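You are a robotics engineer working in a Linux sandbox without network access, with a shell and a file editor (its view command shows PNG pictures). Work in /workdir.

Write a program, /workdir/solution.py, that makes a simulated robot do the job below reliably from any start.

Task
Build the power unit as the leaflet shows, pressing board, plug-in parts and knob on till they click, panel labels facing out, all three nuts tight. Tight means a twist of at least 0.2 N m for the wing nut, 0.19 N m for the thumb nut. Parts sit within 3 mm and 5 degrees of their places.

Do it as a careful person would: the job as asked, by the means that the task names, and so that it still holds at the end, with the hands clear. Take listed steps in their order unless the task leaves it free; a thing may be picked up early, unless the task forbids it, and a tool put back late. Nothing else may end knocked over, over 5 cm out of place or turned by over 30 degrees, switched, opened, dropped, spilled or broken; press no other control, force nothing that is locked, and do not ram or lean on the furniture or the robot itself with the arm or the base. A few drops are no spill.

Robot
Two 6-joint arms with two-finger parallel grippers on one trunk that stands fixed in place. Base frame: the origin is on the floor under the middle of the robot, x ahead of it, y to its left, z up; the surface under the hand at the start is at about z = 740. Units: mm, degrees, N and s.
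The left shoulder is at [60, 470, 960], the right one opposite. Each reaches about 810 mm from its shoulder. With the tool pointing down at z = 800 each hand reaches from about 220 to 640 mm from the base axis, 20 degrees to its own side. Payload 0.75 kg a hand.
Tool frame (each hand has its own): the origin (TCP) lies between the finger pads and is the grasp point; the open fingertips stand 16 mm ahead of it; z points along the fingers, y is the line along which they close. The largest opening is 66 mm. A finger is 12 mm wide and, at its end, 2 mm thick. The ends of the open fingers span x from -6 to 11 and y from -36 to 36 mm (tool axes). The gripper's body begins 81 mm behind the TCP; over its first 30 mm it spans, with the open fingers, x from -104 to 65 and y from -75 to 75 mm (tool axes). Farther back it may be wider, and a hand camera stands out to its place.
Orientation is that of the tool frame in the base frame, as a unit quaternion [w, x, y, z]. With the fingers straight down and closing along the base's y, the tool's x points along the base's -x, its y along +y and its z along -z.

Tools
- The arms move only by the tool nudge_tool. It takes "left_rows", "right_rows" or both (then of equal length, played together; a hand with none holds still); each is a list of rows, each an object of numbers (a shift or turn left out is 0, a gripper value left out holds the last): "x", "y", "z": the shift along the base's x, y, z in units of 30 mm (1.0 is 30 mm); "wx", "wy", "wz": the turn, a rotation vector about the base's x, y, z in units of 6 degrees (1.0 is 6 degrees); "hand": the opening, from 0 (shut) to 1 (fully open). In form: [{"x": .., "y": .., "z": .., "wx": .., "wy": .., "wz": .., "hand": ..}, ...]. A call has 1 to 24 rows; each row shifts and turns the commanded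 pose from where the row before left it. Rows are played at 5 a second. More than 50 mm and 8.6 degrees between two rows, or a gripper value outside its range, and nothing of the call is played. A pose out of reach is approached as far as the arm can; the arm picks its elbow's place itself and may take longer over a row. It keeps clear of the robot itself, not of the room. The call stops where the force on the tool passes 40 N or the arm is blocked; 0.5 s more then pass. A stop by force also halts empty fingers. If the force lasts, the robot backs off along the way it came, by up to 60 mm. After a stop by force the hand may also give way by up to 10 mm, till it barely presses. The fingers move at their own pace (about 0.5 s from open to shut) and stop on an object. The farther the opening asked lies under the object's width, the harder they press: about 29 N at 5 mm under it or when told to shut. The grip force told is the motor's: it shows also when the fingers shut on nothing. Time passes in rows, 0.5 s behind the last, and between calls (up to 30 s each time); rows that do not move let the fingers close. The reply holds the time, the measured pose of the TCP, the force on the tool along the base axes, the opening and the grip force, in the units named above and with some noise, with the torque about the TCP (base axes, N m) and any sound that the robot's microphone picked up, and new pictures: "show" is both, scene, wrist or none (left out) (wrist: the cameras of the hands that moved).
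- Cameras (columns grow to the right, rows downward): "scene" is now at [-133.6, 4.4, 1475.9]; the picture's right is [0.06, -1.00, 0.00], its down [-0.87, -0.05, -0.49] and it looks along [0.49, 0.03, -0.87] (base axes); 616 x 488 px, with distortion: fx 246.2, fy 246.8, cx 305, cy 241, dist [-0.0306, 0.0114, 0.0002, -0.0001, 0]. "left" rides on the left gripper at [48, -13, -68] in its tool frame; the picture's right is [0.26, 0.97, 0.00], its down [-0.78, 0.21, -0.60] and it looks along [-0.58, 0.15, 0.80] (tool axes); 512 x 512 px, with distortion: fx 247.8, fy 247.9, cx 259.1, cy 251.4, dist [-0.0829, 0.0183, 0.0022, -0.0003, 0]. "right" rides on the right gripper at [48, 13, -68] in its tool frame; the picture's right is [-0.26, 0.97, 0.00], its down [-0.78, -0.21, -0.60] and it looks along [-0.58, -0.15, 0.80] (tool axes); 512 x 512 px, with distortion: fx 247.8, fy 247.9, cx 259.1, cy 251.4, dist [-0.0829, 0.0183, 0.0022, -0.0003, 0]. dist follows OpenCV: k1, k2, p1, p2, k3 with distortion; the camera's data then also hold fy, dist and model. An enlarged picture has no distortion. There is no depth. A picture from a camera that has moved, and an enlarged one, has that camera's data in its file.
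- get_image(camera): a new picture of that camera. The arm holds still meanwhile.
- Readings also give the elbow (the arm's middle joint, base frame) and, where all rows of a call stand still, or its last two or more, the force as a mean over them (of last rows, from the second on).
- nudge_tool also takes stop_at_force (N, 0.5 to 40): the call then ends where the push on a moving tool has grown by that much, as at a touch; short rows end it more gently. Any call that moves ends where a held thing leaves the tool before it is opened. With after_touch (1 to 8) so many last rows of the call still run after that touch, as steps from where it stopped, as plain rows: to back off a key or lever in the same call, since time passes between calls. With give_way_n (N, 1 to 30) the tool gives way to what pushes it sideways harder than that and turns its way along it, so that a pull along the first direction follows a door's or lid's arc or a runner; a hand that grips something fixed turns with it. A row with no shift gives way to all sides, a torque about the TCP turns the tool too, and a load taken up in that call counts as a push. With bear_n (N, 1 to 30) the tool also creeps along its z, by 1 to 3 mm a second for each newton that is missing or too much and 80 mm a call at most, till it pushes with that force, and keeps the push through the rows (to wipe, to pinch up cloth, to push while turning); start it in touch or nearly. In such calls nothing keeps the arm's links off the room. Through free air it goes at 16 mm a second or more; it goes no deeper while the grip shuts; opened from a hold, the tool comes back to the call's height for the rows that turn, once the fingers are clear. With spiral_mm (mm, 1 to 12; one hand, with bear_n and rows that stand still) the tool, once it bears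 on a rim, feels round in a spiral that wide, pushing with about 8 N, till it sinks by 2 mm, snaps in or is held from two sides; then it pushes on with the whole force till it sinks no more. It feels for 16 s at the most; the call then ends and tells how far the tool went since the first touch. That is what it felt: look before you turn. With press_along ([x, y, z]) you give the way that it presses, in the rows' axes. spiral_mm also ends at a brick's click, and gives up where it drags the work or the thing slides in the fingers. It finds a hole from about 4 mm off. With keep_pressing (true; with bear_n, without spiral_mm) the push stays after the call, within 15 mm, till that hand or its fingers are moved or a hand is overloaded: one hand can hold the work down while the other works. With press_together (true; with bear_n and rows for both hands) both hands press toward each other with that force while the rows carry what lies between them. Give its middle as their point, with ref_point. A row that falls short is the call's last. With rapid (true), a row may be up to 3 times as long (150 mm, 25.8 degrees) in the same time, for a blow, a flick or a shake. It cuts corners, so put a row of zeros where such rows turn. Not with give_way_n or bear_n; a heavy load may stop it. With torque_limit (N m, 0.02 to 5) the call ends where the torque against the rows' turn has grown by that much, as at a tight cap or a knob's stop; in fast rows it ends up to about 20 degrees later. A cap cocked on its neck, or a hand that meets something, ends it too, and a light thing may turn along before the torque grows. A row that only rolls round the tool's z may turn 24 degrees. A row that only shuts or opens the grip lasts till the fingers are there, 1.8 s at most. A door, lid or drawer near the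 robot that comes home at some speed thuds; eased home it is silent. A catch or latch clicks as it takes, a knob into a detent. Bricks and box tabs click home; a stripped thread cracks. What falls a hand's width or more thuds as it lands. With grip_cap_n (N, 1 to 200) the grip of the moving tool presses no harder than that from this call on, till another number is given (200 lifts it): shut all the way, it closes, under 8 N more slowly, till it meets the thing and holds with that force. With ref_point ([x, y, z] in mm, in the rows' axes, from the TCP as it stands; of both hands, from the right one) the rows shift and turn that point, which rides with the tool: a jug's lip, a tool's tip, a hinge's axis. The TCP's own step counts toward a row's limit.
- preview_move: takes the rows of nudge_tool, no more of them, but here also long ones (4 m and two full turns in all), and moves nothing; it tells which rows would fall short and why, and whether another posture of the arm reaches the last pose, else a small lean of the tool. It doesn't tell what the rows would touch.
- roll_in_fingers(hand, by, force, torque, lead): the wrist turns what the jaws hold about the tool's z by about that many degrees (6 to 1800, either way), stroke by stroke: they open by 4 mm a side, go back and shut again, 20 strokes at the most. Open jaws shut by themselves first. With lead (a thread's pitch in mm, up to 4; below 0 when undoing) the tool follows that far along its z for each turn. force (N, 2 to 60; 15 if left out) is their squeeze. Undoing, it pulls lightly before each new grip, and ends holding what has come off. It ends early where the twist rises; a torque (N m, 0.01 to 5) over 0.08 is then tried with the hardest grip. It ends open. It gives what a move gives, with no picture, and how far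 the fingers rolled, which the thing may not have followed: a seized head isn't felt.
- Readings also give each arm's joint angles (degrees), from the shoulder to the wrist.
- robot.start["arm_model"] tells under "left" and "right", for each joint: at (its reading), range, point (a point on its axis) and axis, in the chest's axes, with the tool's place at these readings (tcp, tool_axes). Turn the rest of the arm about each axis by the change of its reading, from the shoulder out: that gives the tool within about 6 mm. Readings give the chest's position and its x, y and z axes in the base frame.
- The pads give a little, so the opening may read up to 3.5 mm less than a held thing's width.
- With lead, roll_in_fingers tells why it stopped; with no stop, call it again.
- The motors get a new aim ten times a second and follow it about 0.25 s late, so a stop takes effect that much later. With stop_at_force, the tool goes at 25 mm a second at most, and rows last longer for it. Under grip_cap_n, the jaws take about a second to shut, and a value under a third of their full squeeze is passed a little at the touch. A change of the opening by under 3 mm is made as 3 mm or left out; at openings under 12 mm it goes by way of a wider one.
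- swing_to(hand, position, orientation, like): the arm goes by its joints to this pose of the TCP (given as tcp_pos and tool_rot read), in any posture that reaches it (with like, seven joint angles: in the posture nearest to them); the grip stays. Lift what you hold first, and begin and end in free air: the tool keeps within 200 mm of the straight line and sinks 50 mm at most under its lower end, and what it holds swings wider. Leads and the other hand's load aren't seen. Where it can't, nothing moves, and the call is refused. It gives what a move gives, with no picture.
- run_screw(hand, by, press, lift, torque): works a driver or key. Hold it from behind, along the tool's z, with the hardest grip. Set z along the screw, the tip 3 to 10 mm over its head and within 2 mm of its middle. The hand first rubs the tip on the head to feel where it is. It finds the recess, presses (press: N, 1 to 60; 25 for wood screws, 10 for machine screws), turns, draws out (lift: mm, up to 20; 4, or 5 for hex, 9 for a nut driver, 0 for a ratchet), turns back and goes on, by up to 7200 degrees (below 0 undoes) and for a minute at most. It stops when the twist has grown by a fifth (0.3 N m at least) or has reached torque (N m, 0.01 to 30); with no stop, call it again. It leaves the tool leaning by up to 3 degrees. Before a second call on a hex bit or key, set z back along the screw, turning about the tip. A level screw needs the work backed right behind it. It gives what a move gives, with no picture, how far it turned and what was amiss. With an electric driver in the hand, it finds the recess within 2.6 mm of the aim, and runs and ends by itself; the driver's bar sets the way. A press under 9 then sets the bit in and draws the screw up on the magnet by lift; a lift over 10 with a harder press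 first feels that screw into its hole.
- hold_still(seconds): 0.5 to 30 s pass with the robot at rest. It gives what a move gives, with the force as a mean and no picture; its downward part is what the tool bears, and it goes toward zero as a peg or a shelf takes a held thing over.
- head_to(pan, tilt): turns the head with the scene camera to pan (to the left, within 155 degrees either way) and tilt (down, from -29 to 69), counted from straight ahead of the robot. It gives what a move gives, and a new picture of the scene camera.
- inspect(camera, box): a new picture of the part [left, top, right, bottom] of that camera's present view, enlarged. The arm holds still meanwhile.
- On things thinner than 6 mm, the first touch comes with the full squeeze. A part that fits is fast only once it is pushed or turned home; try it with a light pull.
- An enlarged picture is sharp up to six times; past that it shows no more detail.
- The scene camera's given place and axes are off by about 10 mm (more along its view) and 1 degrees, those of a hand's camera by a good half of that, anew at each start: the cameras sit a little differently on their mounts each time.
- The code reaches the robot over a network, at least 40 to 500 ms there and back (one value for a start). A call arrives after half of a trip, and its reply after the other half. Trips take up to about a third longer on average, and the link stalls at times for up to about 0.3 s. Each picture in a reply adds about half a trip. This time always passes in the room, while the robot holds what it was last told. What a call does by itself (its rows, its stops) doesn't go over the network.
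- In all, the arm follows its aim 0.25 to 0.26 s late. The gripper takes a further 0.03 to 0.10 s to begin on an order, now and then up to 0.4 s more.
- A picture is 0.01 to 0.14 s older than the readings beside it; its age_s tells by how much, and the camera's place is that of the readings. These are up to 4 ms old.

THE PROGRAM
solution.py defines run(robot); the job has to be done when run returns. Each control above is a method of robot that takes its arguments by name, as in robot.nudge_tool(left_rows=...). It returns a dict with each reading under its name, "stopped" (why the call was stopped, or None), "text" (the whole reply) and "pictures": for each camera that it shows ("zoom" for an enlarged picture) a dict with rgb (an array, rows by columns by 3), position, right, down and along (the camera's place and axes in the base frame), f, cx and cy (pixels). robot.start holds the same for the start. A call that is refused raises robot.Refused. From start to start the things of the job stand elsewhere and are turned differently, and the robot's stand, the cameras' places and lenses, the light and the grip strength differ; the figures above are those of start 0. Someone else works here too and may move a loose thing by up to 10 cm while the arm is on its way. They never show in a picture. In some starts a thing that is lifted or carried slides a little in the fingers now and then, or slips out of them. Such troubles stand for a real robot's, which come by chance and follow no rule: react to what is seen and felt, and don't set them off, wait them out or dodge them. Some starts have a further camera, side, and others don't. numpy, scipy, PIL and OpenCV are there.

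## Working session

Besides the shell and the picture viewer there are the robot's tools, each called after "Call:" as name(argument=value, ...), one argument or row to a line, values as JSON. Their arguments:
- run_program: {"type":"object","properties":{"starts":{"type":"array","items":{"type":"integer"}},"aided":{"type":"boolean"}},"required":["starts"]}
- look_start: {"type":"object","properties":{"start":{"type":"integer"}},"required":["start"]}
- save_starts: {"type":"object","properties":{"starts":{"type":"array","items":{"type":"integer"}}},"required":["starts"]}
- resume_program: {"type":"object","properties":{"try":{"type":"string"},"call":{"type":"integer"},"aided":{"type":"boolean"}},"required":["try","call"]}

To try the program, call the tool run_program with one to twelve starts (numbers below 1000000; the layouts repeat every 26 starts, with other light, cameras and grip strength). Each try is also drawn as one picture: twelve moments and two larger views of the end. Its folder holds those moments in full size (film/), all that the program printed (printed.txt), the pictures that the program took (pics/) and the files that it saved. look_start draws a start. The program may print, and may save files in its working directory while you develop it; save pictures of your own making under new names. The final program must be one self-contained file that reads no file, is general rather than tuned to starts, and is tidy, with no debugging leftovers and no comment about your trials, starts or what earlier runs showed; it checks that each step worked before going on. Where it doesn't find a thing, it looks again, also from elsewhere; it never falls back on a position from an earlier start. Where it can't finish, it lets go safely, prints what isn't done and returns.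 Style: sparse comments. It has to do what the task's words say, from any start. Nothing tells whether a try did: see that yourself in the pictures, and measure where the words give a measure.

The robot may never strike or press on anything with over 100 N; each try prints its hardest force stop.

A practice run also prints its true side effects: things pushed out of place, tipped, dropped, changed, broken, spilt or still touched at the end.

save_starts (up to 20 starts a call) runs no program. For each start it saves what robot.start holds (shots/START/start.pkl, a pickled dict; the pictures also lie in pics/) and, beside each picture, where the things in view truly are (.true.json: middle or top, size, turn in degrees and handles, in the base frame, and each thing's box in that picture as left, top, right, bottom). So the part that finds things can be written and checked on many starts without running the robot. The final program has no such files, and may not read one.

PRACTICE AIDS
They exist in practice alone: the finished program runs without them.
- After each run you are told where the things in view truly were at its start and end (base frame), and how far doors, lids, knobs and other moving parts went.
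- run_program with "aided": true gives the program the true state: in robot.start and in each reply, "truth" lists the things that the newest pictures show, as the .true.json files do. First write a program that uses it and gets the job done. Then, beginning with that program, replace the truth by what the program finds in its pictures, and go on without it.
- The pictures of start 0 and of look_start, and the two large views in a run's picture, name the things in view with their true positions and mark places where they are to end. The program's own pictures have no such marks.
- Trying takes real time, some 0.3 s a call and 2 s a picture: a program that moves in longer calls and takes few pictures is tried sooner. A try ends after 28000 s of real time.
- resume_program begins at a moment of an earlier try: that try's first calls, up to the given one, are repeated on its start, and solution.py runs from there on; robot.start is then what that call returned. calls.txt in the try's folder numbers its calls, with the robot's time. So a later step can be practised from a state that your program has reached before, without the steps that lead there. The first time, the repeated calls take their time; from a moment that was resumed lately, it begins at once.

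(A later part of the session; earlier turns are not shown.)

```bash
cd /workdir && cat src/d_vision.py src/e_arm.py src/f_motion.py
```

```text
# ---------------------------------------------------------------- fitting shapes to pictures

def contrast(brightness):
    return 0.6 * (brightness + 0.03) ** -0.4


class View:
    """An undistorted picture with the pose of its camera."""

    def __init__(self, picture):
        self.rgb, self.f = np.ascontiguousarray(picture["rgb"], np.uint8), float(picture["f"])
        self.c = np.array([picture["cx"], picture["cy"]], float) - 0.5
        if picture.get("dist") is not None:
            K = np.array([[self.f, 0, self.c[0]], [0, self.f, self.c[1]], [0, 0, 1]])
            self.rgb = cv2.undistort(self.rgb, K, np.array(picture["dist"], float))
        self.read = shift(picture["position"])
        axes = np.array([picture["right"], picture["down"], picture["along"]]).T
        self.read[:3, :3] = Rotation.from_matrix(axes).as_matrix()
        self.pose, self.hand, self.shape, self.codes = self.read, [], None, None
        self.size = np.array(self.rgb.shape[1::-1])
        self.blurred = {}

    def copy(self, pose):
        view = copy.copy(self)
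        view.pose, view.hand, view.blurred = pose, [], {}
        return view

    def features(self, sigma):
        if sigma not in self.blurred:
            self.blurred[sigma] = cv2.GaussianBlur(cv2.transform(np.float32(self.rgb), OPPONENT), (0, 0), sigma)
        return self.blurred[sigma]

    def project(self, points):
        p = apply(inv(self.pose), points)
        return p[..., :2] / np.maximum(p[..., 2:], 1.0) * self.f + self.c

    def rays(self, pixels):
        xy = (np.asarray(pixels, float) - self.c) / self.f
        return unit(np.concatenate([xy, np.ones_like(xy[..., :1])], -1)) @ self.pose[:3, :3].T

    def on_plane(self, pixels, z):
        rays, eye = self.rays(pixels), self.pose[:3, 3]
        return eye + rays * (z - eye[2]) / np.minimum(rays[..., 2:], -1e-3)

    def inside(self, pixels, margin=4):
        return ((pixels > margin) & (pixels < self.size - 1 - margin)).all(-1)

    def scale(self, point):
        """Pixels per mm at that point."""
        return self.f / max(apply(inv(self.pose), point)[2], 20.0)

    def sample(self, pixels, sigma):
        p = pixels.astype(np.float32)
        return cv2.remap(self.features(sigma), p[..., 0], p[..., 1], cv2.INTER_LINEAR,
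                         borderMode=cv2.BORDER_REPLICATE)


class Outline:
    """Points on the edges of a posed shape that a view should show, with the step in colour at each."""

    def __init__(self, view, shape, T, others=(), count=900):
        self.view, self.points = view, np.zeros((0, 3))
        eye = view.pose[:3, 3]
        front = (shape.planes[:, :3] @ apply(inv(T), eye) + shape.planes[:, 3] > 0)[shape.faces].sum(1)
        edge = np.flatnonzero((front == 1) | (front == 2) & ~shape.smooth)
        a, b = shape.a[edge], shape.b[edge]
        ends = np.r_[0, np.cumsum(norm(b - a, axis=1))]
        along = np.interp((np.arange(6000) + 0.5) * ends[-1] / 6000, ends, np.arange(len(ends)))
        e = along.astype(int)
        points, tangents = a[e] + (b - a)[e] * (along - e)[:, None], unit(b - a)[e]
        pixels = view.project(apply(T, points))
        run = view.project(apply(T, points + 0.1 * tangents)) - pixels
        length = np.cumsum(norm(run, axis=1) * ends[-1] / 600 * view.inside(pixels))
        i = np.flatnonzero(np.diff(length // max(length[-1] / count, 2.5), prepend=0) > 0)
        n, pixels, run = len(i), pixels[i], unit(run[i])
        across = np.c_[-run[:, 1], run[:, 0]]
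        rays = view.rays(np.vstack([pixels - 1.2 * across, pixels + 1.2 * across, pixels]))
        depth, colour, normal, who = cast([(shape, T), *others], eye, rays)
        reach = norm(apply(T, points[i]) - eye, axis=1)
        depth, colour, who = depth.reshape(3, n), colour.reshape(3, n), who.reshape(3, n)
        covered = (depth[2] < reach - 0.7) | ((who[:2] > 0) & (depth[:2] < reach - 3)).any(0)
        crease = ((normal[:n] * normal[n:2 * n]).sum(1) < 0.8) | (who[0] != who[1])
        rise = np.where(colour[:2] == COLOUR["finger"], 1, normal[:2 * n, 2].reshape(2, n))
        look = LOOKS[colour[:2]] * np.interp(rise, (-1, 0, 0.7, 1), (0.4, 0.55, 0.9, 1))[..., None]
        step = (look[1] - look[0]) * contrast(look[..., :1].mean(0))
        keep = ~covered & (crease | (colour[0] != colour[1]))
        signed = (norm(step, axis=1) > 0.13) & ((colour[:2] != COLOUR["metal"]).all(0) | (norm(step, axis=1) > 0.3))
        self.points, self.tangents = points[i][keep], tangents[i][keep]
        self.step, self.signed = unit(step[keep]).astype(np.float32), signed[keep]
        self.weight = np.where(self.signed, 1.0, np.where(colour[0] != colour[1], 0.6, 0.2)[keep])
        self.edge, self.along = edge[e[i]][keep], (along - e)[i][keep]

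    def __len__(self):
        return len(self.points)

    def place(self, T):
        """Pixels, normals in the picture and the pixels' motion along them per motion of the pose."""
        view, world = self.view, apply(T, self.points)
        pixels = view.project(world)
        run = unit(view.project(world + 0.1 * self.tangents @ T[:3, :3].T) - pixels)
        across = np.c_[-run[:, 1], run[:, 0]]
        z = np.maximum((world - view.pose[:3, 3]) @ view.pose[:3, 2], 1.0)[:, None]
        pull = np.c_[across * view.f, -(across * (pixels - view.c)).sum(1)] / z @ view.pose[:3, :3].T
        return pixels, across, np.c_[pull, np.cross(world - T[:3, 3], pull)]

    def response(self, pixels, across, reach, pitch):
        """How much like the expected edge the picture is, 0 to 1, at steps along each normal."""
        steps = np.arange(-reach - 1, reach + 2) * pitch
        line = self.view.sample(pixels[:, None] + steps[None, :, None] * across[:, None], max(0.9, 0.6 * pitch))
        change = (line[:, 2:] - line[:, :-2]) * contrast(line[..., :1].mean(1, keepdims=True))
        size = np.sqrt(np.einsum("ijk,ijk->ij", change, change))
        toward = np.maximum(np.einsum("ijk,ik->ij", change, self.step), 0)
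        size = np.where(self.signed[:, None], toward * toward / (size + 1e-6), size)
        return size / (size + np.where(self.signed, 0.06, 0.04)[:, None].astype(np.float32))

    def match(self, T, reach, pitch, spread):
        """Offset of the likeliest edge at each point, its strength, and the motion matrix."""
        pixels, across, J = self.place(T)
        r = self.response(pixels, across, reach + 1, pitch)
        left, mid, right = r[:, :-2], r[:, 1:-1], r[:, 2:]
        steps = np.arange(-reach, reach + 1) * pitch
        rank = np.where((mid >= left) & (mid > right), mid ** 2 * np.exp(-0.5 * (steps / spread) ** 2), 0)
        i, k = np.arange(len(r)), rank.argmax(1)
        left, mid, right = left[i, k], mid[i, k], right[i, k]
        fine = np.clip(0.5 * (left - right) / (left - 2 * mid + right - 1e-9), -0.5, 0.5)
        strength = np.clip((mid - 0.15) / 0.35, 0, 1) * (rank[i, k] > 0) * self.view.inside(pixels, 2)
        return steps[k] + fine * pitch, strength, J

    def slide(self, T, reach):
        """The shift in the picture, within reach pixels, at which the outline matches best."""
        pitch = 1 if reach < 10 else 2 if reach < 36 else 3 if reach < 66 else 5
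        n = int(reach / pitch) + 1
        f = self.view.features(max(0.9, 0.6 * pitch))[::pitch, ::pitch]
        g = np.concatenate([cv2.Sobel(f, -1, 1, 0), cv2.Sobel(f, -1, 0, 1)], 2) / 4 * contrast(f[..., :1])
        g /= np.sqrt(np.einsum("ijk,ijk->ij", g, g))[..., None] + 0.08
        g = np.pad(g, ((n, n + 1), (n, n + 1), (0, 0)))
        pixels, across, _ = self.place(T)
        across, total = across.astype(np.float32), np.zeros((2 * n + 1, 2 * n + 1), np.float32)
        chosen = np.flatnonzero(self.view.inside(pixels, 0))
        chosen = chosen[::len(chosen) // 250 + 1]
        for i, (u, v) in zip(chosen, np.rint(pixels[chosen] / pitch).astype(int)):
            patch = g[v:v + 2 * n + 1, u:u + 2 * n + 1]
            if self.signed[i]:
                total += np.maximum(patch @ np.outer(across[i], self.step[i]).ravel(), 0) ** 2
            else:
                total += self.weight[i] * (patch[..., 0] * across[i, 0] + patch[..., 3] * across[i, 1]) ** 2
        far = (np.arange(-n, n + 1) / n) ** 2
        total *= 1 - 0.08 * (far[:, None] + far[None])
        v, u = np.unravel_index(total.argmax(), total.shape)
        return (np.array([u, v]) - n) * pitch, total[v, u] / (self.weight[chosen].sum() + 1e-6)


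class Fit:
    """A pose found in pictures, with the share of the outline that was seen and its information matrix."""

    def __init__(self, pose, score=0.0, info=None, count=0):
        self.pose, self.score, self.count = pose, score, count
        self.info = np.zeros((6, 6)) if info is None else info


def spread(xy, z, tilt, yaw):
    """Information matrix of a pose known to these mm and degrees."""
    return np.diag(1 / np.array([xy, xy, z, tilt * DEG, tilt * DEG, yaw * DEG]) ** 2)


def blunt(info, limit):
    """The information that is left when an error with the information `limit` is added."""
    return info - info @ np.linalg.solve(info + limit, info)


def fit(views, shape, T, prior, others=(), search=0.0, catch=3.0, count=700, start=None):
    """Pose of the shape near T. The outline is slid up to `search` mm, then drawn to edges within `catch` mm."""
    views = views if isinstance(views, list) else [views]
    expected, T = T, T if start is None else start

    def outlines():
        found = [Outline(v, v.shape or shape, T, [*others, *v.hand], count) for v in views]
        return [o for o in found if len(o) >= 12]

    lines = outlines()
    if lines and search:
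        view = lines[0].view
        middle = apply(T, lines[0].points.mean(0))
        slid = view.project(middle) + lines[0].slide(T, min(search * view.scale(middle), 150))[0]
        ray, eye = view.rays(slid), view.pose[:3, 3]
        pull = prior[:3, :3] @ ray
        T = shift(eye + ray * (pull @ (middle - eye)) / (pull @ ray) - middle) @ T
        lines = outlines()
    if not lines:
        return Fit(expected)
    wide = max(catch * lines[0].view.scale(apply(T, lines[0].points.mean(0))), 3.0)
    drawn_at = T
    for width in [*np.geomspace(wide, 2.5, 3 + int(2 * np.log2(wide / 2.5))), 2.5, 2.5]:
        d = offset(drawn_at, T)
        if norm(d[:3]) + norm(d[3:]) * shape.radius > (4.0 if width > 2.5 else 1.0):
            lines, drawn_at = outlines(), T
            if not lines:
                return Fit(expected)
        pitch = 1 if width < 9 else 2 if width < 20 else 3
        matches = [o.match(T, int(width / pitch + 1), pitch, 0.7 * width) for o in lines]
        error, strength, J = (np.concatenate(x) for x in zip(*matches))
        weight = np.concatenate([o.weight for o in lines])
        trust = min(1.0, 120.0 * len(lines) / weight.sum()) / (0.25 * width) ** 2
        d, back = np.zeros(6), prior @ offset(T, expected)
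        for soft in (0.8, 0.45, 0.3):
            w = trust * weight * strength / (1 + ((error - J @ d) / (soft * width)) ** 2) ** 2
            info = (J * w[:, None]).T @ J
            d = np.linalg.solve(info + prior, J.T @ (w * error) + back)
        T = moved(T, d)
    seen = strength / (1 + ((error - J @ d) / 1.5) ** 4)
    return Fit(T, float(weight @ seen / weight.sum()), info, len(weight))


# ---------------------------------------------------------------- the arms' geometry

SHOULDERS = {"left": np.array([60.0, 470.0, 960.0]), "right": np.array([60.0, -470.0, 960.0])}
MOUNTS = {"left": shift(47.52, -12.33, -68.22) @ turn((-0.54383, -0.41802, 1.26411)),
          "right": shift(48.38, 12.69, -67.25) @ turn((-0.4474, -0.58219, 1.7591))}
AXES = (2, 1, 1, 2, 1, 2)
LINKS = np.array([(0, 0, 0), (59.55, 0, 300), (0, 0, 200), (0, 0, 100), (0, 0, 104.75), (0, 0, 95)])
UPPER_ARM, FOREARM, HAND = norm(LINKS[1]), 300.0, 199.75
CRANK = np.arctan2(LINKS[1, 0], LINKS[1, 2])
LOWEST = np.array([-170, -60, 24, -120, 12, -172]) * DEG
HIGHEST = np.array([170, 68, 165, 120, 122, 172]) * DEG
WEIGHTS = np.array([0, 7.8, 3.2, 4.1, 1.1, 8.3])
CENTRES = np.array([(0, 0, 0), (21, 0, 226), (0, 0, 106), (0, 7, 51), (-11, 0, 47), (-18, 0, 6)])


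def chain(base, q):
    """The frames of the six joints and of the tool."""
    frames, T = [], base
    for axis, angle, link in zip(AXES, q, LINKS):
        frames.append(T @ turn(np.eye(3)[axis] * angle))
        T = frames[-1] @ shift(link)
    return np.array(frames + [T])


def jacobian(frames, point):
    axes = frames[np.arange(6), :3, AXES]
    return np.c_[np.cross(axes, point - frames[:6, :3, 3]), axes].T


def gravity(frames):
    """Torque of the arm's weight on each joint, N mm."""
    return sum(-w * jacobian(frames, apply(frames[i], c))[2] * (np.arange(6) <= i)
               for i, (w, c) in enumerate(zip(WEIGHTS, CENTRES)) if w)


def joints_for(T):
    """Joint angles for tool poses given from the shoulder; out of reach, the elbow is straight."""
    R = T[..., :3, :3]
    x, y, z = np.moveaxis(T[..., :3, 3] - HAND * R[..., 2], -1, 0)
    waist, r = np.arctan2(y, x), np.hypot(x, y)
    bend = np.arccos(np.clip((r * r + z * z - UPPER_ARM ** 2 - FOREARM ** 2) / (2 * UPPER_ARM * FOREARM), -1, 1))
    lean = np.arctan2(r, z) - np.arctan2(FOREARM * np.sin(bend), UPPER_ARM + FOREARM * np.cos(bend))
    cw, sw = np.cos(waist)[..., None], np.sin(waist)[..., None]
    cp, sp = np.cos(lean + bend)[..., None], np.sin(lean + bend)[..., None]
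    out, side = cw * R[..., 0, :] + sw * R[..., 1, :], cw * R[..., 1, :] - sw * R[..., 0, :]
    under, ahead = cp * out - sp * R[..., 2, :], sp * out + cp * R[..., 2, :]
    return np.stack([waist, lean - CRANK, bend + CRANK, np.arctan2(side[..., 2], under[..., 2]),
                     np.arccos(np.clip(ahead[..., 2], -1, 1)), np.arctan2(ahead[..., 1], -ahead[..., 0])], -1)


def slack(q):
    """The angle left to the nearest joint limit."""
    return np.minimum(q - LOWEST, HIGHEST - q).min(-1)


class Kinematics:
    """Where the tool and its camera truly are for given motor angles. The unknown errors are those of
    the shoulder's seat (6), the camera's mount (6), the joints' zeros (6), sag (6) and runout (12)."""

    SPREAD = np.r_[[2.5] * 3, [0.4 * DEG] * 3, [0.5] * 3, [0.3 * DEG] * 3, np.array([1, 1, 1, 3, 3, 3]) * DEG,
                   np.array([0.01, 0.08, 0.08, 0.2, 0.2, 0.5]) * DEG / 1000, [0.25 * DEG] * 12]

    def __init__(self, side):
        self.shoulder, self.mount, self.errors = shift(SHOULDERS[side]), MOUNTS[side], np.zeros(len(self.SPREAD))

    @property
    def base(self):
        return moved(self.shoulder, self.errors[:6])

    @property
    def eye(self):
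        return moved(self.mount, self.errors[6:12])

    def causes(self, q):
        return np.array([np.ones(6), gravity(chain(self.shoulder, q)), np.sin(q), np.cos(q)])

    def bent(self, q):
        return (self.causes(q) * self.errors[12:].reshape(4, 6)).sum(0)

    def tool(self, q):
        return chain(self.base, q + self.bent(q))[-1]

    def rough_joints(self, T):
        return joints_for(inv(self.base) @ T) - self.errors[12:18]

    def joints(self, T):
        q = self.rough_joints(T)
        return q + self.errors[12:18] - self.bent(q)

    def camera(self, q):
        """The camera's pose, and its motion per error."""
        frames = chain(self.base, q + self.bent(q))
        T = frames[-1] @ self.eye
        J, seat = jacobian(frames, T[:3, 3]), np.eye(6)
        seat[:3, 3:] = -skew(T[:3, 3] - frames[0, :3, 3])
        return T, np.hstack([seat, np.kron(np.eye(2), frames[-1, :3, :3]), *[J * c for c in self.causes(q)]])


# ---------------------------------------------------------------- moving an arm with soft, sticky joints

STIFFNESS = np.array([43, 265, 227, 78, 37, 10.4]) * 1000
SAG = np.array([0, 0.133, 0.11, 0, 0, 0]) * DEG / 1000
PLAY = np.array([0.12, 0.0, 0.3, 0.2, 0.15, 0.22]) * DEG
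OPENING = 66.0
DOWN = ry(np.pi)


class Trouble(Exception):
    """A step did not go as planned."""


class Arm:
    def __init__(self, robot, side):
        self.robot, self.side, self.shoulder = robot, side, shift(SHOULDERS[side])
        self.heard, self.balance = "", np.ones(3, np.float32)
        self.note(robot.start)
        self.kin = Kinematics(side)
        self.aim = self.q + self.lead(self.q, 0)
        self.goal = self.q

    def nominal(self, q):
        return chain(self.shoulder, q)[-1]

    def note(self, reply):
        q = np.delete(reply[self.side + "_joint angles"], 2) * DEG
        q[[0, 3, 5]] *= -1 if self.side == "left" else 1
        frames = chain(self.shoulder, q)
        J = jacobian(frames, frames[-1, :3, 3])[:3]
        miss = reply[self.side + "_tcp_pos"] - frames[-1, :3, 3]
        self.reply, self.q = reply, q + J.T @ np.linalg.solve(J @ J.T + 250 ** 2 * np.eye(3), miss)
        self.width = reply[self.side + "_width"]
        self.force = np.array(reply[self.side + "_ft_force"])
        self.heard += reply["text"].lower()

    @property
    def tool(self):
        return self.kin.tool(self.q)

    def lead(self, q, way):
        """How far the aim lies ahead of joints that move this way."""
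        torque = gravity(chain(self.shoulder, q))
        return way * (PLAY + (0, 0.1 * DEG / 1000 * max(torque[1], 2000), 0, 0, 0, 0)) - SAG * torque

    def play(self, path, width=None, free=True, push=None, **options):
        """Lead the joints through the path, a row each. `push` gives a force for each row."""
        rows, last, T = [], self.q if free else self.goal, self.nominal(self.aim)
        rest = self.lead(last, 0)
        way = np.clip((self.aim - last - rest) / (self.lead(last, 1) - rest), -1, 1)
        for i, q in enumerate(path):
            way = np.clip(way + (q - last) / (0.03 * DEG), -1, 1)
            self.aim = q + self.lead(q, way)
            if push is not None:
                frames = chain(self.kin.base, q + self.kin.bent(q))
                self.aim += push[i] @ jacobian(frames, apply(frames[-1], (0, 0, TIP)))[:3] / STIFFNESS
            last, before, T = q, T, self.nominal(self.aim)
            step = offset(before, T) / np.repeat((30, 6 * DEG), 3)
            rows.append(dict(zip(("x", "y", "z", "wx", "wy", "wz"), step.tolist())))
        if width is not None:
            rows[0]["hand"] = float(np.clip(width / OPENING, 0, 1))
        self.goal = last
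        for i in range(0, len(rows), 24):
            self.note(self.robot.nudge_tool(**{self.side + "_rows": rows[i:i + 24]}, **options))
            if self.reply["stopped"]:
                self.aim, self.goal = self.q + self.lead(self.q, 0), self.q
                return self.reply["stopped"]
        if free:
            self.aim = self.q + self.lead(self.q, way)

    def paced(self, path, speed=40.0):
        """The dense joint path in rows of at most `speed` mm, easing in and out."""
        path = np.array(path)
        poses = [self.nominal(q) for q in path]
        steps = np.array([offset(a, b) for a, b in zip(poses, poses[1:])])
        length = np.r_[0, np.cumsum(np.maximum(norm(steps[:, :3], axis=1) / speed, norm(steps[:, 3:], axis=1) / (7.4 * DEG)))]
        n = int(length[-1] + 1) + (length[-1] > 0.5)
        pace = np.minimum(np.minimum(np.arange(n), np.arange(n)[::-1]) + 0.5, 1)
        at = np.cumsum(pace) / pace.sum() * length[-1]
        return np.array([np.interp(at, length, joint) for joint in path.T]).T

    def picture(self, box=None):
        if box is None:
            picture = self.robot.get_image(camera=self.side)["pictures"][self.side]
        else:
            picture = self.robot.inspect(camera=self.side, box=[int(b) for b in box])["pictures"]["zoom"]
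        view = View(picture)
        view.arm, view.width = self, self.width
        view.q = joints_for(inv(self.shoulder) @ view.read @ inv(MOUNTS[self.side]))
        return self.locate(view)

    def locate(self, view):
        view.tool = self.kin.tool(view.q)
        view.pose, view.hand = view.tool @ self.kin.eye, finger_bodies(view.tool, view.width)
        return view
```

```bash
cd /workdir && cat src/g_calibrate.py src/h_find.py
```

```text
# ---------------------------------------------------------------- learning the arms' errors from pictures

def finger_mask(view, margin=3):
    """True where the fingers leave the picture free."""
    v, u = np.mgrid[1.5:view.size[1]:4, 1.5:view.size[0]:4]
    free = cast(view.hand, view.pose[:3, 3], view.rays(np.c_[u.ravel(), v.ravel()]))[3] < 0
    free = cv2.erode(np.uint8(free.reshape(u.shape)), np.ones((margin, margin)))
    return cv2.resize(free, tuple(view.size)) > 0


def find_mount(arm, views):
    """Sets the camera's place on the hand by the fingers in its pictures."""
    shapes, alone = {}, []
    for view in views:
        width = round(view.width)
        if width not in shapes:
            shapes[width] = Shape([s.at(T) for shape, T in finger_bodies(np.eye(4), view.width) for s in shape.solids])
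        alone.append(view.copy(MOUNTS[arm.side]))
        alone[-1].shape = shapes[width]
    prior = spread(4, 4, 0.5, 0.5)
    lightest = sorted(alone, key=lambda view: -view.rgb[170:].mean())[:3]
    tries = [fit(lightest, lightest[0].shape, shift(depth * MOUNTS[arm.side][:3, 2]), prior, search=14, count=250)
             for depth in (-9, -4.5, 0, 4.5, 9)]
    found = max(tries, key=lambda f: f.score)
    for catch in (2.5, 1):
        found = fit(alone, alone[0].shape, np.eye(4), prior, catch=catch, count=400, start=found.pose)
    arm.kin.mount = inv(found.pose) @ MOUNTS[arm.side]
    return found.score


def match_features(views):
    """Rows of two view numbers and the rays, in camera axes, to a feature that both show."""
    sift, found, rows = cv2.SIFT_create(900, contrastThreshold=0.02), [], []
    for view in views:
        keys, d = sift.detectAndCompute(cv2.cvtColor(view.rgb, cv2.COLOR_RGB2GRAY), np.uint8(finger_mask(view, 7)))
        pixels = np.array([k.pt for k in keys]).reshape(-1, 2) - 0.25
        d = np.sqrt(d / d.sum(1, keepdims=True)) if len(keys) > 2 else None
        found.append((unit(np.c_[(pixels - view.c) / view.f, np.ones(len(keys))]), d))
    for (i, (rays_i, d_i)), (j, (rays_j, d_j)) in combinations(enumerate(found), 2):
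        if d_i is not None and d_j is not None:
            alike = d_i @ d_j.T
            best, (second, first) = alike.argmax(1), np.partition(alike, -2, axis=1)[:, -2:].T
            sure = (1 - first < 0.5 * (1 - second)) & (alike.argmax(0)[best] == np.arange(len(best)))
            rows += [(i, j, *a, *b) for a, b in zip(rays_i[sure], rays_j[best[sure]])]
    return np.array(rows)


def calibrate(arms, views, matches, scales, sightings=()):
    """Adjusts the arms' errors till matched rays meet and sighted things stand on the bench.
    A sighting is a list of (view number, pose from the camera, information) and the thing's pose."""
    size, arms = len(Kinematics.SPREAD), list(arms)
    unit_error, (i, j) = np.tile(Kinematics.SPREAD, 2), matches[:, :2].T.astype(int)
    crowd = np.bincount(i * len(views) + j)[i * len(views) + j]
    for scale in np.array(scales) * DEG:
        T, D = np.zeros((len(views), 4, 4)), np.zeros((len(views), 6, 2, size))
        for k, view in enumerate(views):
            T[k], D[k, :, arms.index(view.arm)] = view.arm.kin.camera(view.q)
        D = D.reshape(len(views), 6, -1) * unit_error
        a = np.einsum("nij,nj->ni", T[i, :3, :3], matches[:, 2:5])
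        b = np.einsum("nij,nj->ni", T[j, :3, :3], matches[:, 5:])
        base = T[j, :3, 3] - T[i, :3, 3]
        normal, ta, bt = np.cross(a, b), np.cross(base, a), np.cross(b, base)
        length = np.sqrt((ta ** 2 + bt ** 2).sum(1, keepdims=True) + 1)
        miss = (normal * base).sum(1, keepdims=True) / length
        slope = normal - miss * (np.cross(a, ta) + np.cross(bt, b)) / length
        A = (np.einsum("ni,nij->nj", np.c_[-slope, np.cross(a, bt)], D[i])
             + np.einsum("ni,nij->nj", np.c_[slope, np.cross(b, ta)], D[j])) / length
        weighted = A * 0.3 / (1 + crowd[:, None] / 40) / scale ** 2 / (1 + (miss / scale) ** 2) ** 2
        errors = np.concatenate([arm.kin.errors for arm in arms]) / unit_error
        H, g = weighted.T @ A + np.eye(2 * size), weighted.T @ miss[:, 0] + errors
        for seen, pose in sightings:
            h = np.zeros((2 * size + 4, 2 * size + 4))
            for k, relative, info in seen:
                X = T[k] @ relative
                motion = np.vstack([D[k, :3] - skew(X[:3, 3] - T[k, :3, 3]) @ D[k, 3:], D[k, 3:]])
                B = np.c_[motion, offset(pose, X), np.eye(6)[:, (0, 1, 5)]]
                h += B.T @ info @ B
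            h = h[:-3, :-3] - h[:-3, -3:] @ np.linalg.solve(h[-3:, -3:] + 1e-3 * np.eye(3), h[-3:, :-3])
            H, g = H + h[:-1, :-1], g + h[:-1, -1]
        for arm, e in zip(arms, np.split((errors - np.linalg.solve(H, g)) * unit_error, 2)):
            arm.kin.errors = e
    for view in views:
        view.arm.locate(view)
    return float(np.mean(abs(miss) < 0.3 * DEG))


def sightings_of(views, shape, T, others):
    seen = []
    for k, view in enumerate(views):
        if view.inside(view.project(apply(T, shape.middle)), -60) and view.scale(T[:3, 3]) > 0.55:
            f = fit(view, shape, T, spread(8, 8, 3, 3), others, catch=4, count=400)
            if f.score > 0.55 and f.count > 40:
                seen.append((k, inv(view.pose) @ f.pose, blunt(f.info, spread(0.3, 0.5, 0.25, 0.15))))
            view.blurred = {}
    return seen, shift(*T[:2, 3], BENCH) @ rz(heading(T[:, 0]))


# ---------------------------------------------------------------- finding things by their colours

def likeness_table():
    """For each colour code, how much it looks like each colour of the palette in any shade."""
    look = (np.indices((32, 32, 32)).reshape(3, -1).T * 8 + 3.5) @ OPPONENT.T
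    tint, own = look[:, None, 1:] / (look[:, None, :1] + 0.12), LOOKS[:, 1:] / (LOOKS[:, :1] + 0.12)
    strength = norm(own, axis=1)
    paler = ((tint - own) * unit(own)).sum(2)
    aside = norm(tint - own - paler[..., None] * unit(own), axis=2)
    shade = np.log((look[:, :1] + 0.1) / (LOOKS[:, 0] + 0.1))
    off = ((paler / (0.15 + 0.2 * np.maximum(strength - 0.4, 0))) ** 2 + (aside / (0.14 + 0.03 * strength)) ** 2
           + (np.maximum(abs(shade + 0.17) - 0.38, 0) / 0.15) ** 2)
    return np.float32(np.vstack([1 / (1 + (off / 2.5) ** 2), np.zeros(len(LOOKS))]))


LIKENESS = likeness_table()
HIDDEN = len(LIKENESS) - 1


def colour_codes(view):
    """The picture's colours, balanced by the blue of the bench, with the fingers hidden."""
    if view.codes is None:
        r, g, b = sample = np.float32(view.rgb[::4, ::4]).reshape(-1, 3).T + 1
        blue = (abs((b - r) / (b + r) - 0.25) < 0.12) & (abs(g - 0.45 * r - 0.55 * b) < 0.06 * g) & (g > 60)
        if blue.mean() > 0.06:
            view.arm.balance = np.float32(PALETTE["bench"] / np.median(sample[:, blue], 1))
        level = np.uint16(np.minimum(cv2.GaussianBlur(view.rgb, (0, 0), 0.6) * view.arm.balance, 255)) >> 3
        view.codes = np.where(finger_mask(view), level @ np.uint16([1024, 32, 1]), np.uint16(HIDDEN))
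    return view.codes


def codes_at(view, codes, points):
    pixels = view.project(points)
    u, v = np.moveaxis(np.clip(np.rint(pixels), 0, view.size - 1).astype(int), -1, 0)
    return np.where(view.inside(pixels, 1), codes[v, u], HIDDEN)


def pixels_on(view, shape, T, count, margin=0.0):
    corners = view.project(apply(T, shape.corners))
    low, high = (np.clip(c, 0, view.size - 1) for c in (corners.min(0) - margin, corners.max(0) + margin))
    step = max(1, int(np.sqrt(np.prod(high - low) / count)))
    return np.mgrid[int(low[0]):int(high[0]) + 1:step, int(low[1]):int(high[1]) + 1:step].reshape(2, -1).T


def agreement(views, shape, T, others=()):
    """The share of the shape's pixels that have its colours."""
    good, total = 0.0, 10.0
    for view in views:
        pixels = pixels_on(view, shape, T, 500)
        _, colour, _, who = cast([(shape, T), *others], view.pose[:3, 3], view.rays(pixels))
        codes = colour_codes(view)[pixels[:, 1], pixels[:, 0]]
        shown = (who == 0) & (codes != HIDDEN)
        good, total = good + LIKENESS[codes[shown], colour[shown]].sum(), total + shown.sum()
    return good / total


def rests(shape, sides):
    """The poses in which the shape lies on z = 0 with one of these sides (x, y, z; X, Y, Z opposite) up."""
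    poses, faces = [], ConvexHull(shape.corners).equations
    for side in sides:
        up = np.eye(3)["xyz".index(side.lower())] * (1 if side.islower() else -1)
        face = faces[np.argmax((faces[:, :3] @ up) / (faces[:, :3] @ shape.middle + faces[:, 3]))]
        T = np.eye(4)
        if side != "z":
            T[:3, :3] = Rotation.align_vectors(UP, -face[:3])[0].as_matrix()
            T[:3, 3] = -np.r_[apply(T, shape.middle)[:2], apply(T, shape.corners)[:, 2].min()]
        poses.append(T)
    return poses


def disk(radius):
    return cv2.getStructuringElement(cv2.MORPH_ELLIPSE, (2 * radius + 1,) * 2)


def grown(mask, cells):
    return (cv2.dilate if cells > 0 else cv2.erode)(np.uint8(mask), disk(abs(cells))) > 0


class Finder:
    """Searches a set of views for things that lie on the bench."""

    CELLS = np.moveaxis(np.mgrid[140:900:4, -700:1000:4], 0, -1).astype(float)

    def __init__(self, views):
        self.views, self.known, self.sweeps = views, [], {}
        self.codes = [colour_codes(view).copy() for view in views]
        self.random = np.random.default_rng(0)
        share, seen = self.sweep(0, LIKENESS[:, COLOUR["bench"]])
        self.bare = (share > 0.45) & (seen > 0.3)

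    def bench(self):
        """The cells of the bench, and those of them that large things cover or hide."""
        _, labels, stats, _ = cv2.connectedComponentsWithStats(cv2.morphologyEx(np.uint8(self.bare), cv2.MORPH_OPEN, disk(2)))
        open_top, top = np.uint8(labels == 1 + stats[1:, 4].argmax()), np.zeros(labels.shape, np.uint8)
        cv2.fillConvexPoly(top, cv2.convexHull(cv2.findNonZero(open_top)), 1)
        return top > 0, open_top > 0

    def covered(self):
        """The cells under the things that are explained."""
        eye = np.array([500, 150, 1e5])
        points = np.c_[self.CELLS.reshape(-1, 2), np.full(self.CELLS.size // 2, BENCH)]
        return cast(self.known, eye, unit(points - eye))[3].reshape(self.bare.shape) >= 0

    def sweep(self, z, table):
        """For each cell of the plane z over the bench, the mean of the table over the views that show it."""
        if z not in self.sweeps:
            points, layers = np.dstack([self.CELLS, np.full(self.CELLS.shape[:2], BENCH + z)]).reshape(-1, 3), []
            for view in self.views:
                pixels, to = view.project(points), points - view.pose[:3, 3]
                cells = np.flatnonzero(view.inside(pixels, 1) & (-to[:, 2] > 0.45 * norm(to, axis=1)))
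                weight = np.minimum(-to[cells, 2] / norm(to[cells], axis=1) ** 2 * 400, 1.5)
                layers.append((cells, np.int32(np.rint(pixels[cells]) @ (1, view.size[0])), np.float32(weight)))
            self.sweeps[z] = layers
        total, seen = np.zeros((2, self.CELLS.size // 2), np.float32)
        for codes, (cells, pixels, weight) in zip(self.codes, self.sweeps[z]):
            codes = codes.ravel()[pixels]
            total[cells] += weight * table[codes]
            seen[cells] += weight * (codes != HIDDEN)
        return (total / (seen + 0.3)).reshape(self.CELLS.shape[:2]), seen.reshape(self.CELLS.shape[:2])

    def explain(self, shape, T, wholly=False):
        """Hides the pixels that this thing accounts for."""
        self.known.append((shape, T))
        for view, codes in zip(self.views, self.codes):
            v, u = np.mgrid[1.5:view.size[1]:4, 1.5:view.size[0]:4]
            _, colour, _, who = cast([(shape, T)], view.pose[:3, 3], view.rays(np.c_[u.ravel(), v.ravel()]))
            for c in np.unique(colour[who == 0]):
                area = cv2.dilate(np.uint8((who == 0) & (colour == c)).reshape(u.shape), np.ones((3, 3)))
                area = cv2.resize(area, tuple(view.size), interpolation=cv2.INTER_NEAREST) > 0
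                codes[area] = np.where(wholly | (LIKENESS[codes[area], c] > 0.15), HIDDEN, codes[area])

    def best_views(self, shape, T, count):
        points = apply(T, shape.middle + np.vstack([np.eye(3), -np.eye(3)]) * (shape.high - shape.low) * 0.35)
        worth = [np.mean(codes_at(view, codes, points) != HIDDEN) ** 2 * view.scale(points.mean(0))
                 for view, codes in zip(self.views, self.codes)]
        return [i for i in np.argsort(worth)[:-count - 1:-1] if worth[i] > 0.25 * max(worth)]

    def peaks(self, shape, points, colours, area, count):
        shares = np.bincount(colours, minlength=len(LOOKS)) / len(colours)
        share = self.sweep(int(np.clip(round(np.median(points[:, 2]) / 8), 0, 3)) * 8,
                           (LIKENESS * np.sqrt(shares / shares.max())).max(1))[0] * area
        size = np.sqrt(points[:, :2].std(0).prod()) / 4
        heat = cv2.GaussianBlur(share, (0, 0), size) - 0.7 * cv2.GaussianBlur(share, (0, 0), 2.5 * size)
        least = max(0.4 * heat.max(), 0.03)
        while count and heat.max() > least:
            peak = self.CELLS.reshape(-1, 2)[heat.argmax()]
            heat[norm(self.CELLS - peak, axis=2) < 1.2 * shape.radius] = 0
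            count -= 1
            yield peak

    def lay(self, shape, rest, surface, peak):
        """The place and turn near the peak in which the surface's colours are matched best."""
        points, normals, colours = surface
        middle = np.r_[points[:, :2].mean(0), 0]
        chosen = self.best_views(shape, shift(np.r_[peak, BENCH] - middle) @ rest, 7)
        weights = np.bincount(colours)[colours] ** -0.3
        wide = np.array([0.2 * shape.radius + 2] * 2 + [0.4])
        tries = np.c_[peak + wide[:2] * self.random.normal(size=(300, 2)) * 0.6, np.linspace(0, 2 * np.pi, 300)]
        for narrow in (0.5, 0.3, 0.15, 0.07, 0):
            R = Rotation.from_rotvec(tries[:, 2:] * UP).as_matrix().transpose(0, 2, 1)
            world = (points - middle) @ R + np.c_[tries[:, :2], np.full(len(R), BENCH)][:, None]
            good, total = 0.0, 0.2 * weights.sum()
            for i in chosen:
                codes = codes_at(self.views[i], self.codes[i], world)
                facing = weights * (((normals @ R) * (self.views[i].pose[:3, 3] - world)).sum(2) > 20)
                good += (LIKENESS[codes, colours] * facing).sum(1)
                total += (np.where(codes == HIDDEN, 0.15, 1) * facing).sum(1)
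            score = good / total + np.zeros(len(tries))
            best = tries[np.argsort(-score)[:12]]
            tries = np.repeat(best, 10, 0) + narrow * wide * self.random.normal(size=(120, 3))
            tries[::10] = best
        return score.max(), shift(*best[0, :2], BENCH) @ rz(best[0, 2]) @ shift(-middle) @ rest

    def surface(self, shape, rest):
        found = []
        for a in np.arange(5) * 72 * DEG + 0.3:
            eye = 1000 * np.array([np.cos(a), np.sin(a), 1.3])
            rays = unit(apply(rest, self.random.uniform(shape.low - 3, shape.high + 3, (45, 3))) - eye)
            depth, colour, normal, who = cast([(shape, rest)], eye, rays)
            found.append((eye + rays[who == 0] * depth[who == 0, None], normal[who == 0], colour[who == 0]))
        return [np.concatenate(x) for x in zip(*found)]

    def find(self, shape, lying, area, turns=(0,)):
        """Fits of the shape in the cells of the area, the best first."""
        laid = []
        for rest in lying:
            surface = self.surface(shape, rest)
            laid += [self.lay(shape, rest, surface, peak) for peak in self.peaks(shape, surface[0], surface[2], area, 5)]
        laid.sort(key=lambda x: -x[0])
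        found = []
        for (score, T), a in product(laid[:3 + len(lying)], turns):
            T = about(apply(T, shape.middle), rz(a)) @ T
            views = [self.views[i] for i in self.best_views(shape, T, 4)]
            if views and score > 0.7 * laid[0][0]:
                f = fit(views, shape, T, spread(15, 1.5, 0.3, 20), self.known, catch=3 + shape.radius / 15, count=250)
                f.score = float(np.sqrt(f.score * agreement(views, shape, f.pose, self.known)))
                found.append(f)
        return sorted(found, key=lambda f: -f.score)


def find_leaflet(views, matches):
    """The leaflet's pose, from the leaning plane on which most of the matched features lie."""
    T, (i, j) = np.array([view.pose for view in views]), matches[:, :2].T.astype(int)
    a, b = np.einsum("nij,nj->ni", T[i, :3, :3], matches[:, 2:5]), np.einsum("nij,nj->ni", T[j, :3, :3], matches[:, 5:])
    base, normal = T[j, :3, 3] - T[i, :3, 3], np.cross(a, b)
    points = T[i, :3, 3] + a * ((np.cross(base, b) * normal).sum(1) / (norm(normal, axis=1) ** 2 + 1e-9))[:, None]
    points = points[(abs((unit(normal) * base).sum(1)) < 1.5) & (norm(normal, axis=1) > 0.15)
                    & (abs(points - (700, 150, BENCH + 180)) < (300, 600, 160)).all(1)] - BENCH * UP
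    best = []
    for yaw in np.arange(-45, 45, 0.5) * DEG:
        p = apply(rz(-yaw), points)
        p[:, 0] -= p[:, 2] / np.tan(LEAFLET_LEAN)
        near = abs(p[:, None, 0] - p[:, 0]) < 3
        if near.sum(1).max(initial=0) > len(best):
            best, facing = p[near[near.sum(1).argmax()]], yaw
    if len(best) > 30:
        return rz(facing) @ shift(best[:, 0].mean(), np.percentile(best[:, 1], (1, 99)).mean(), BENCH)
```

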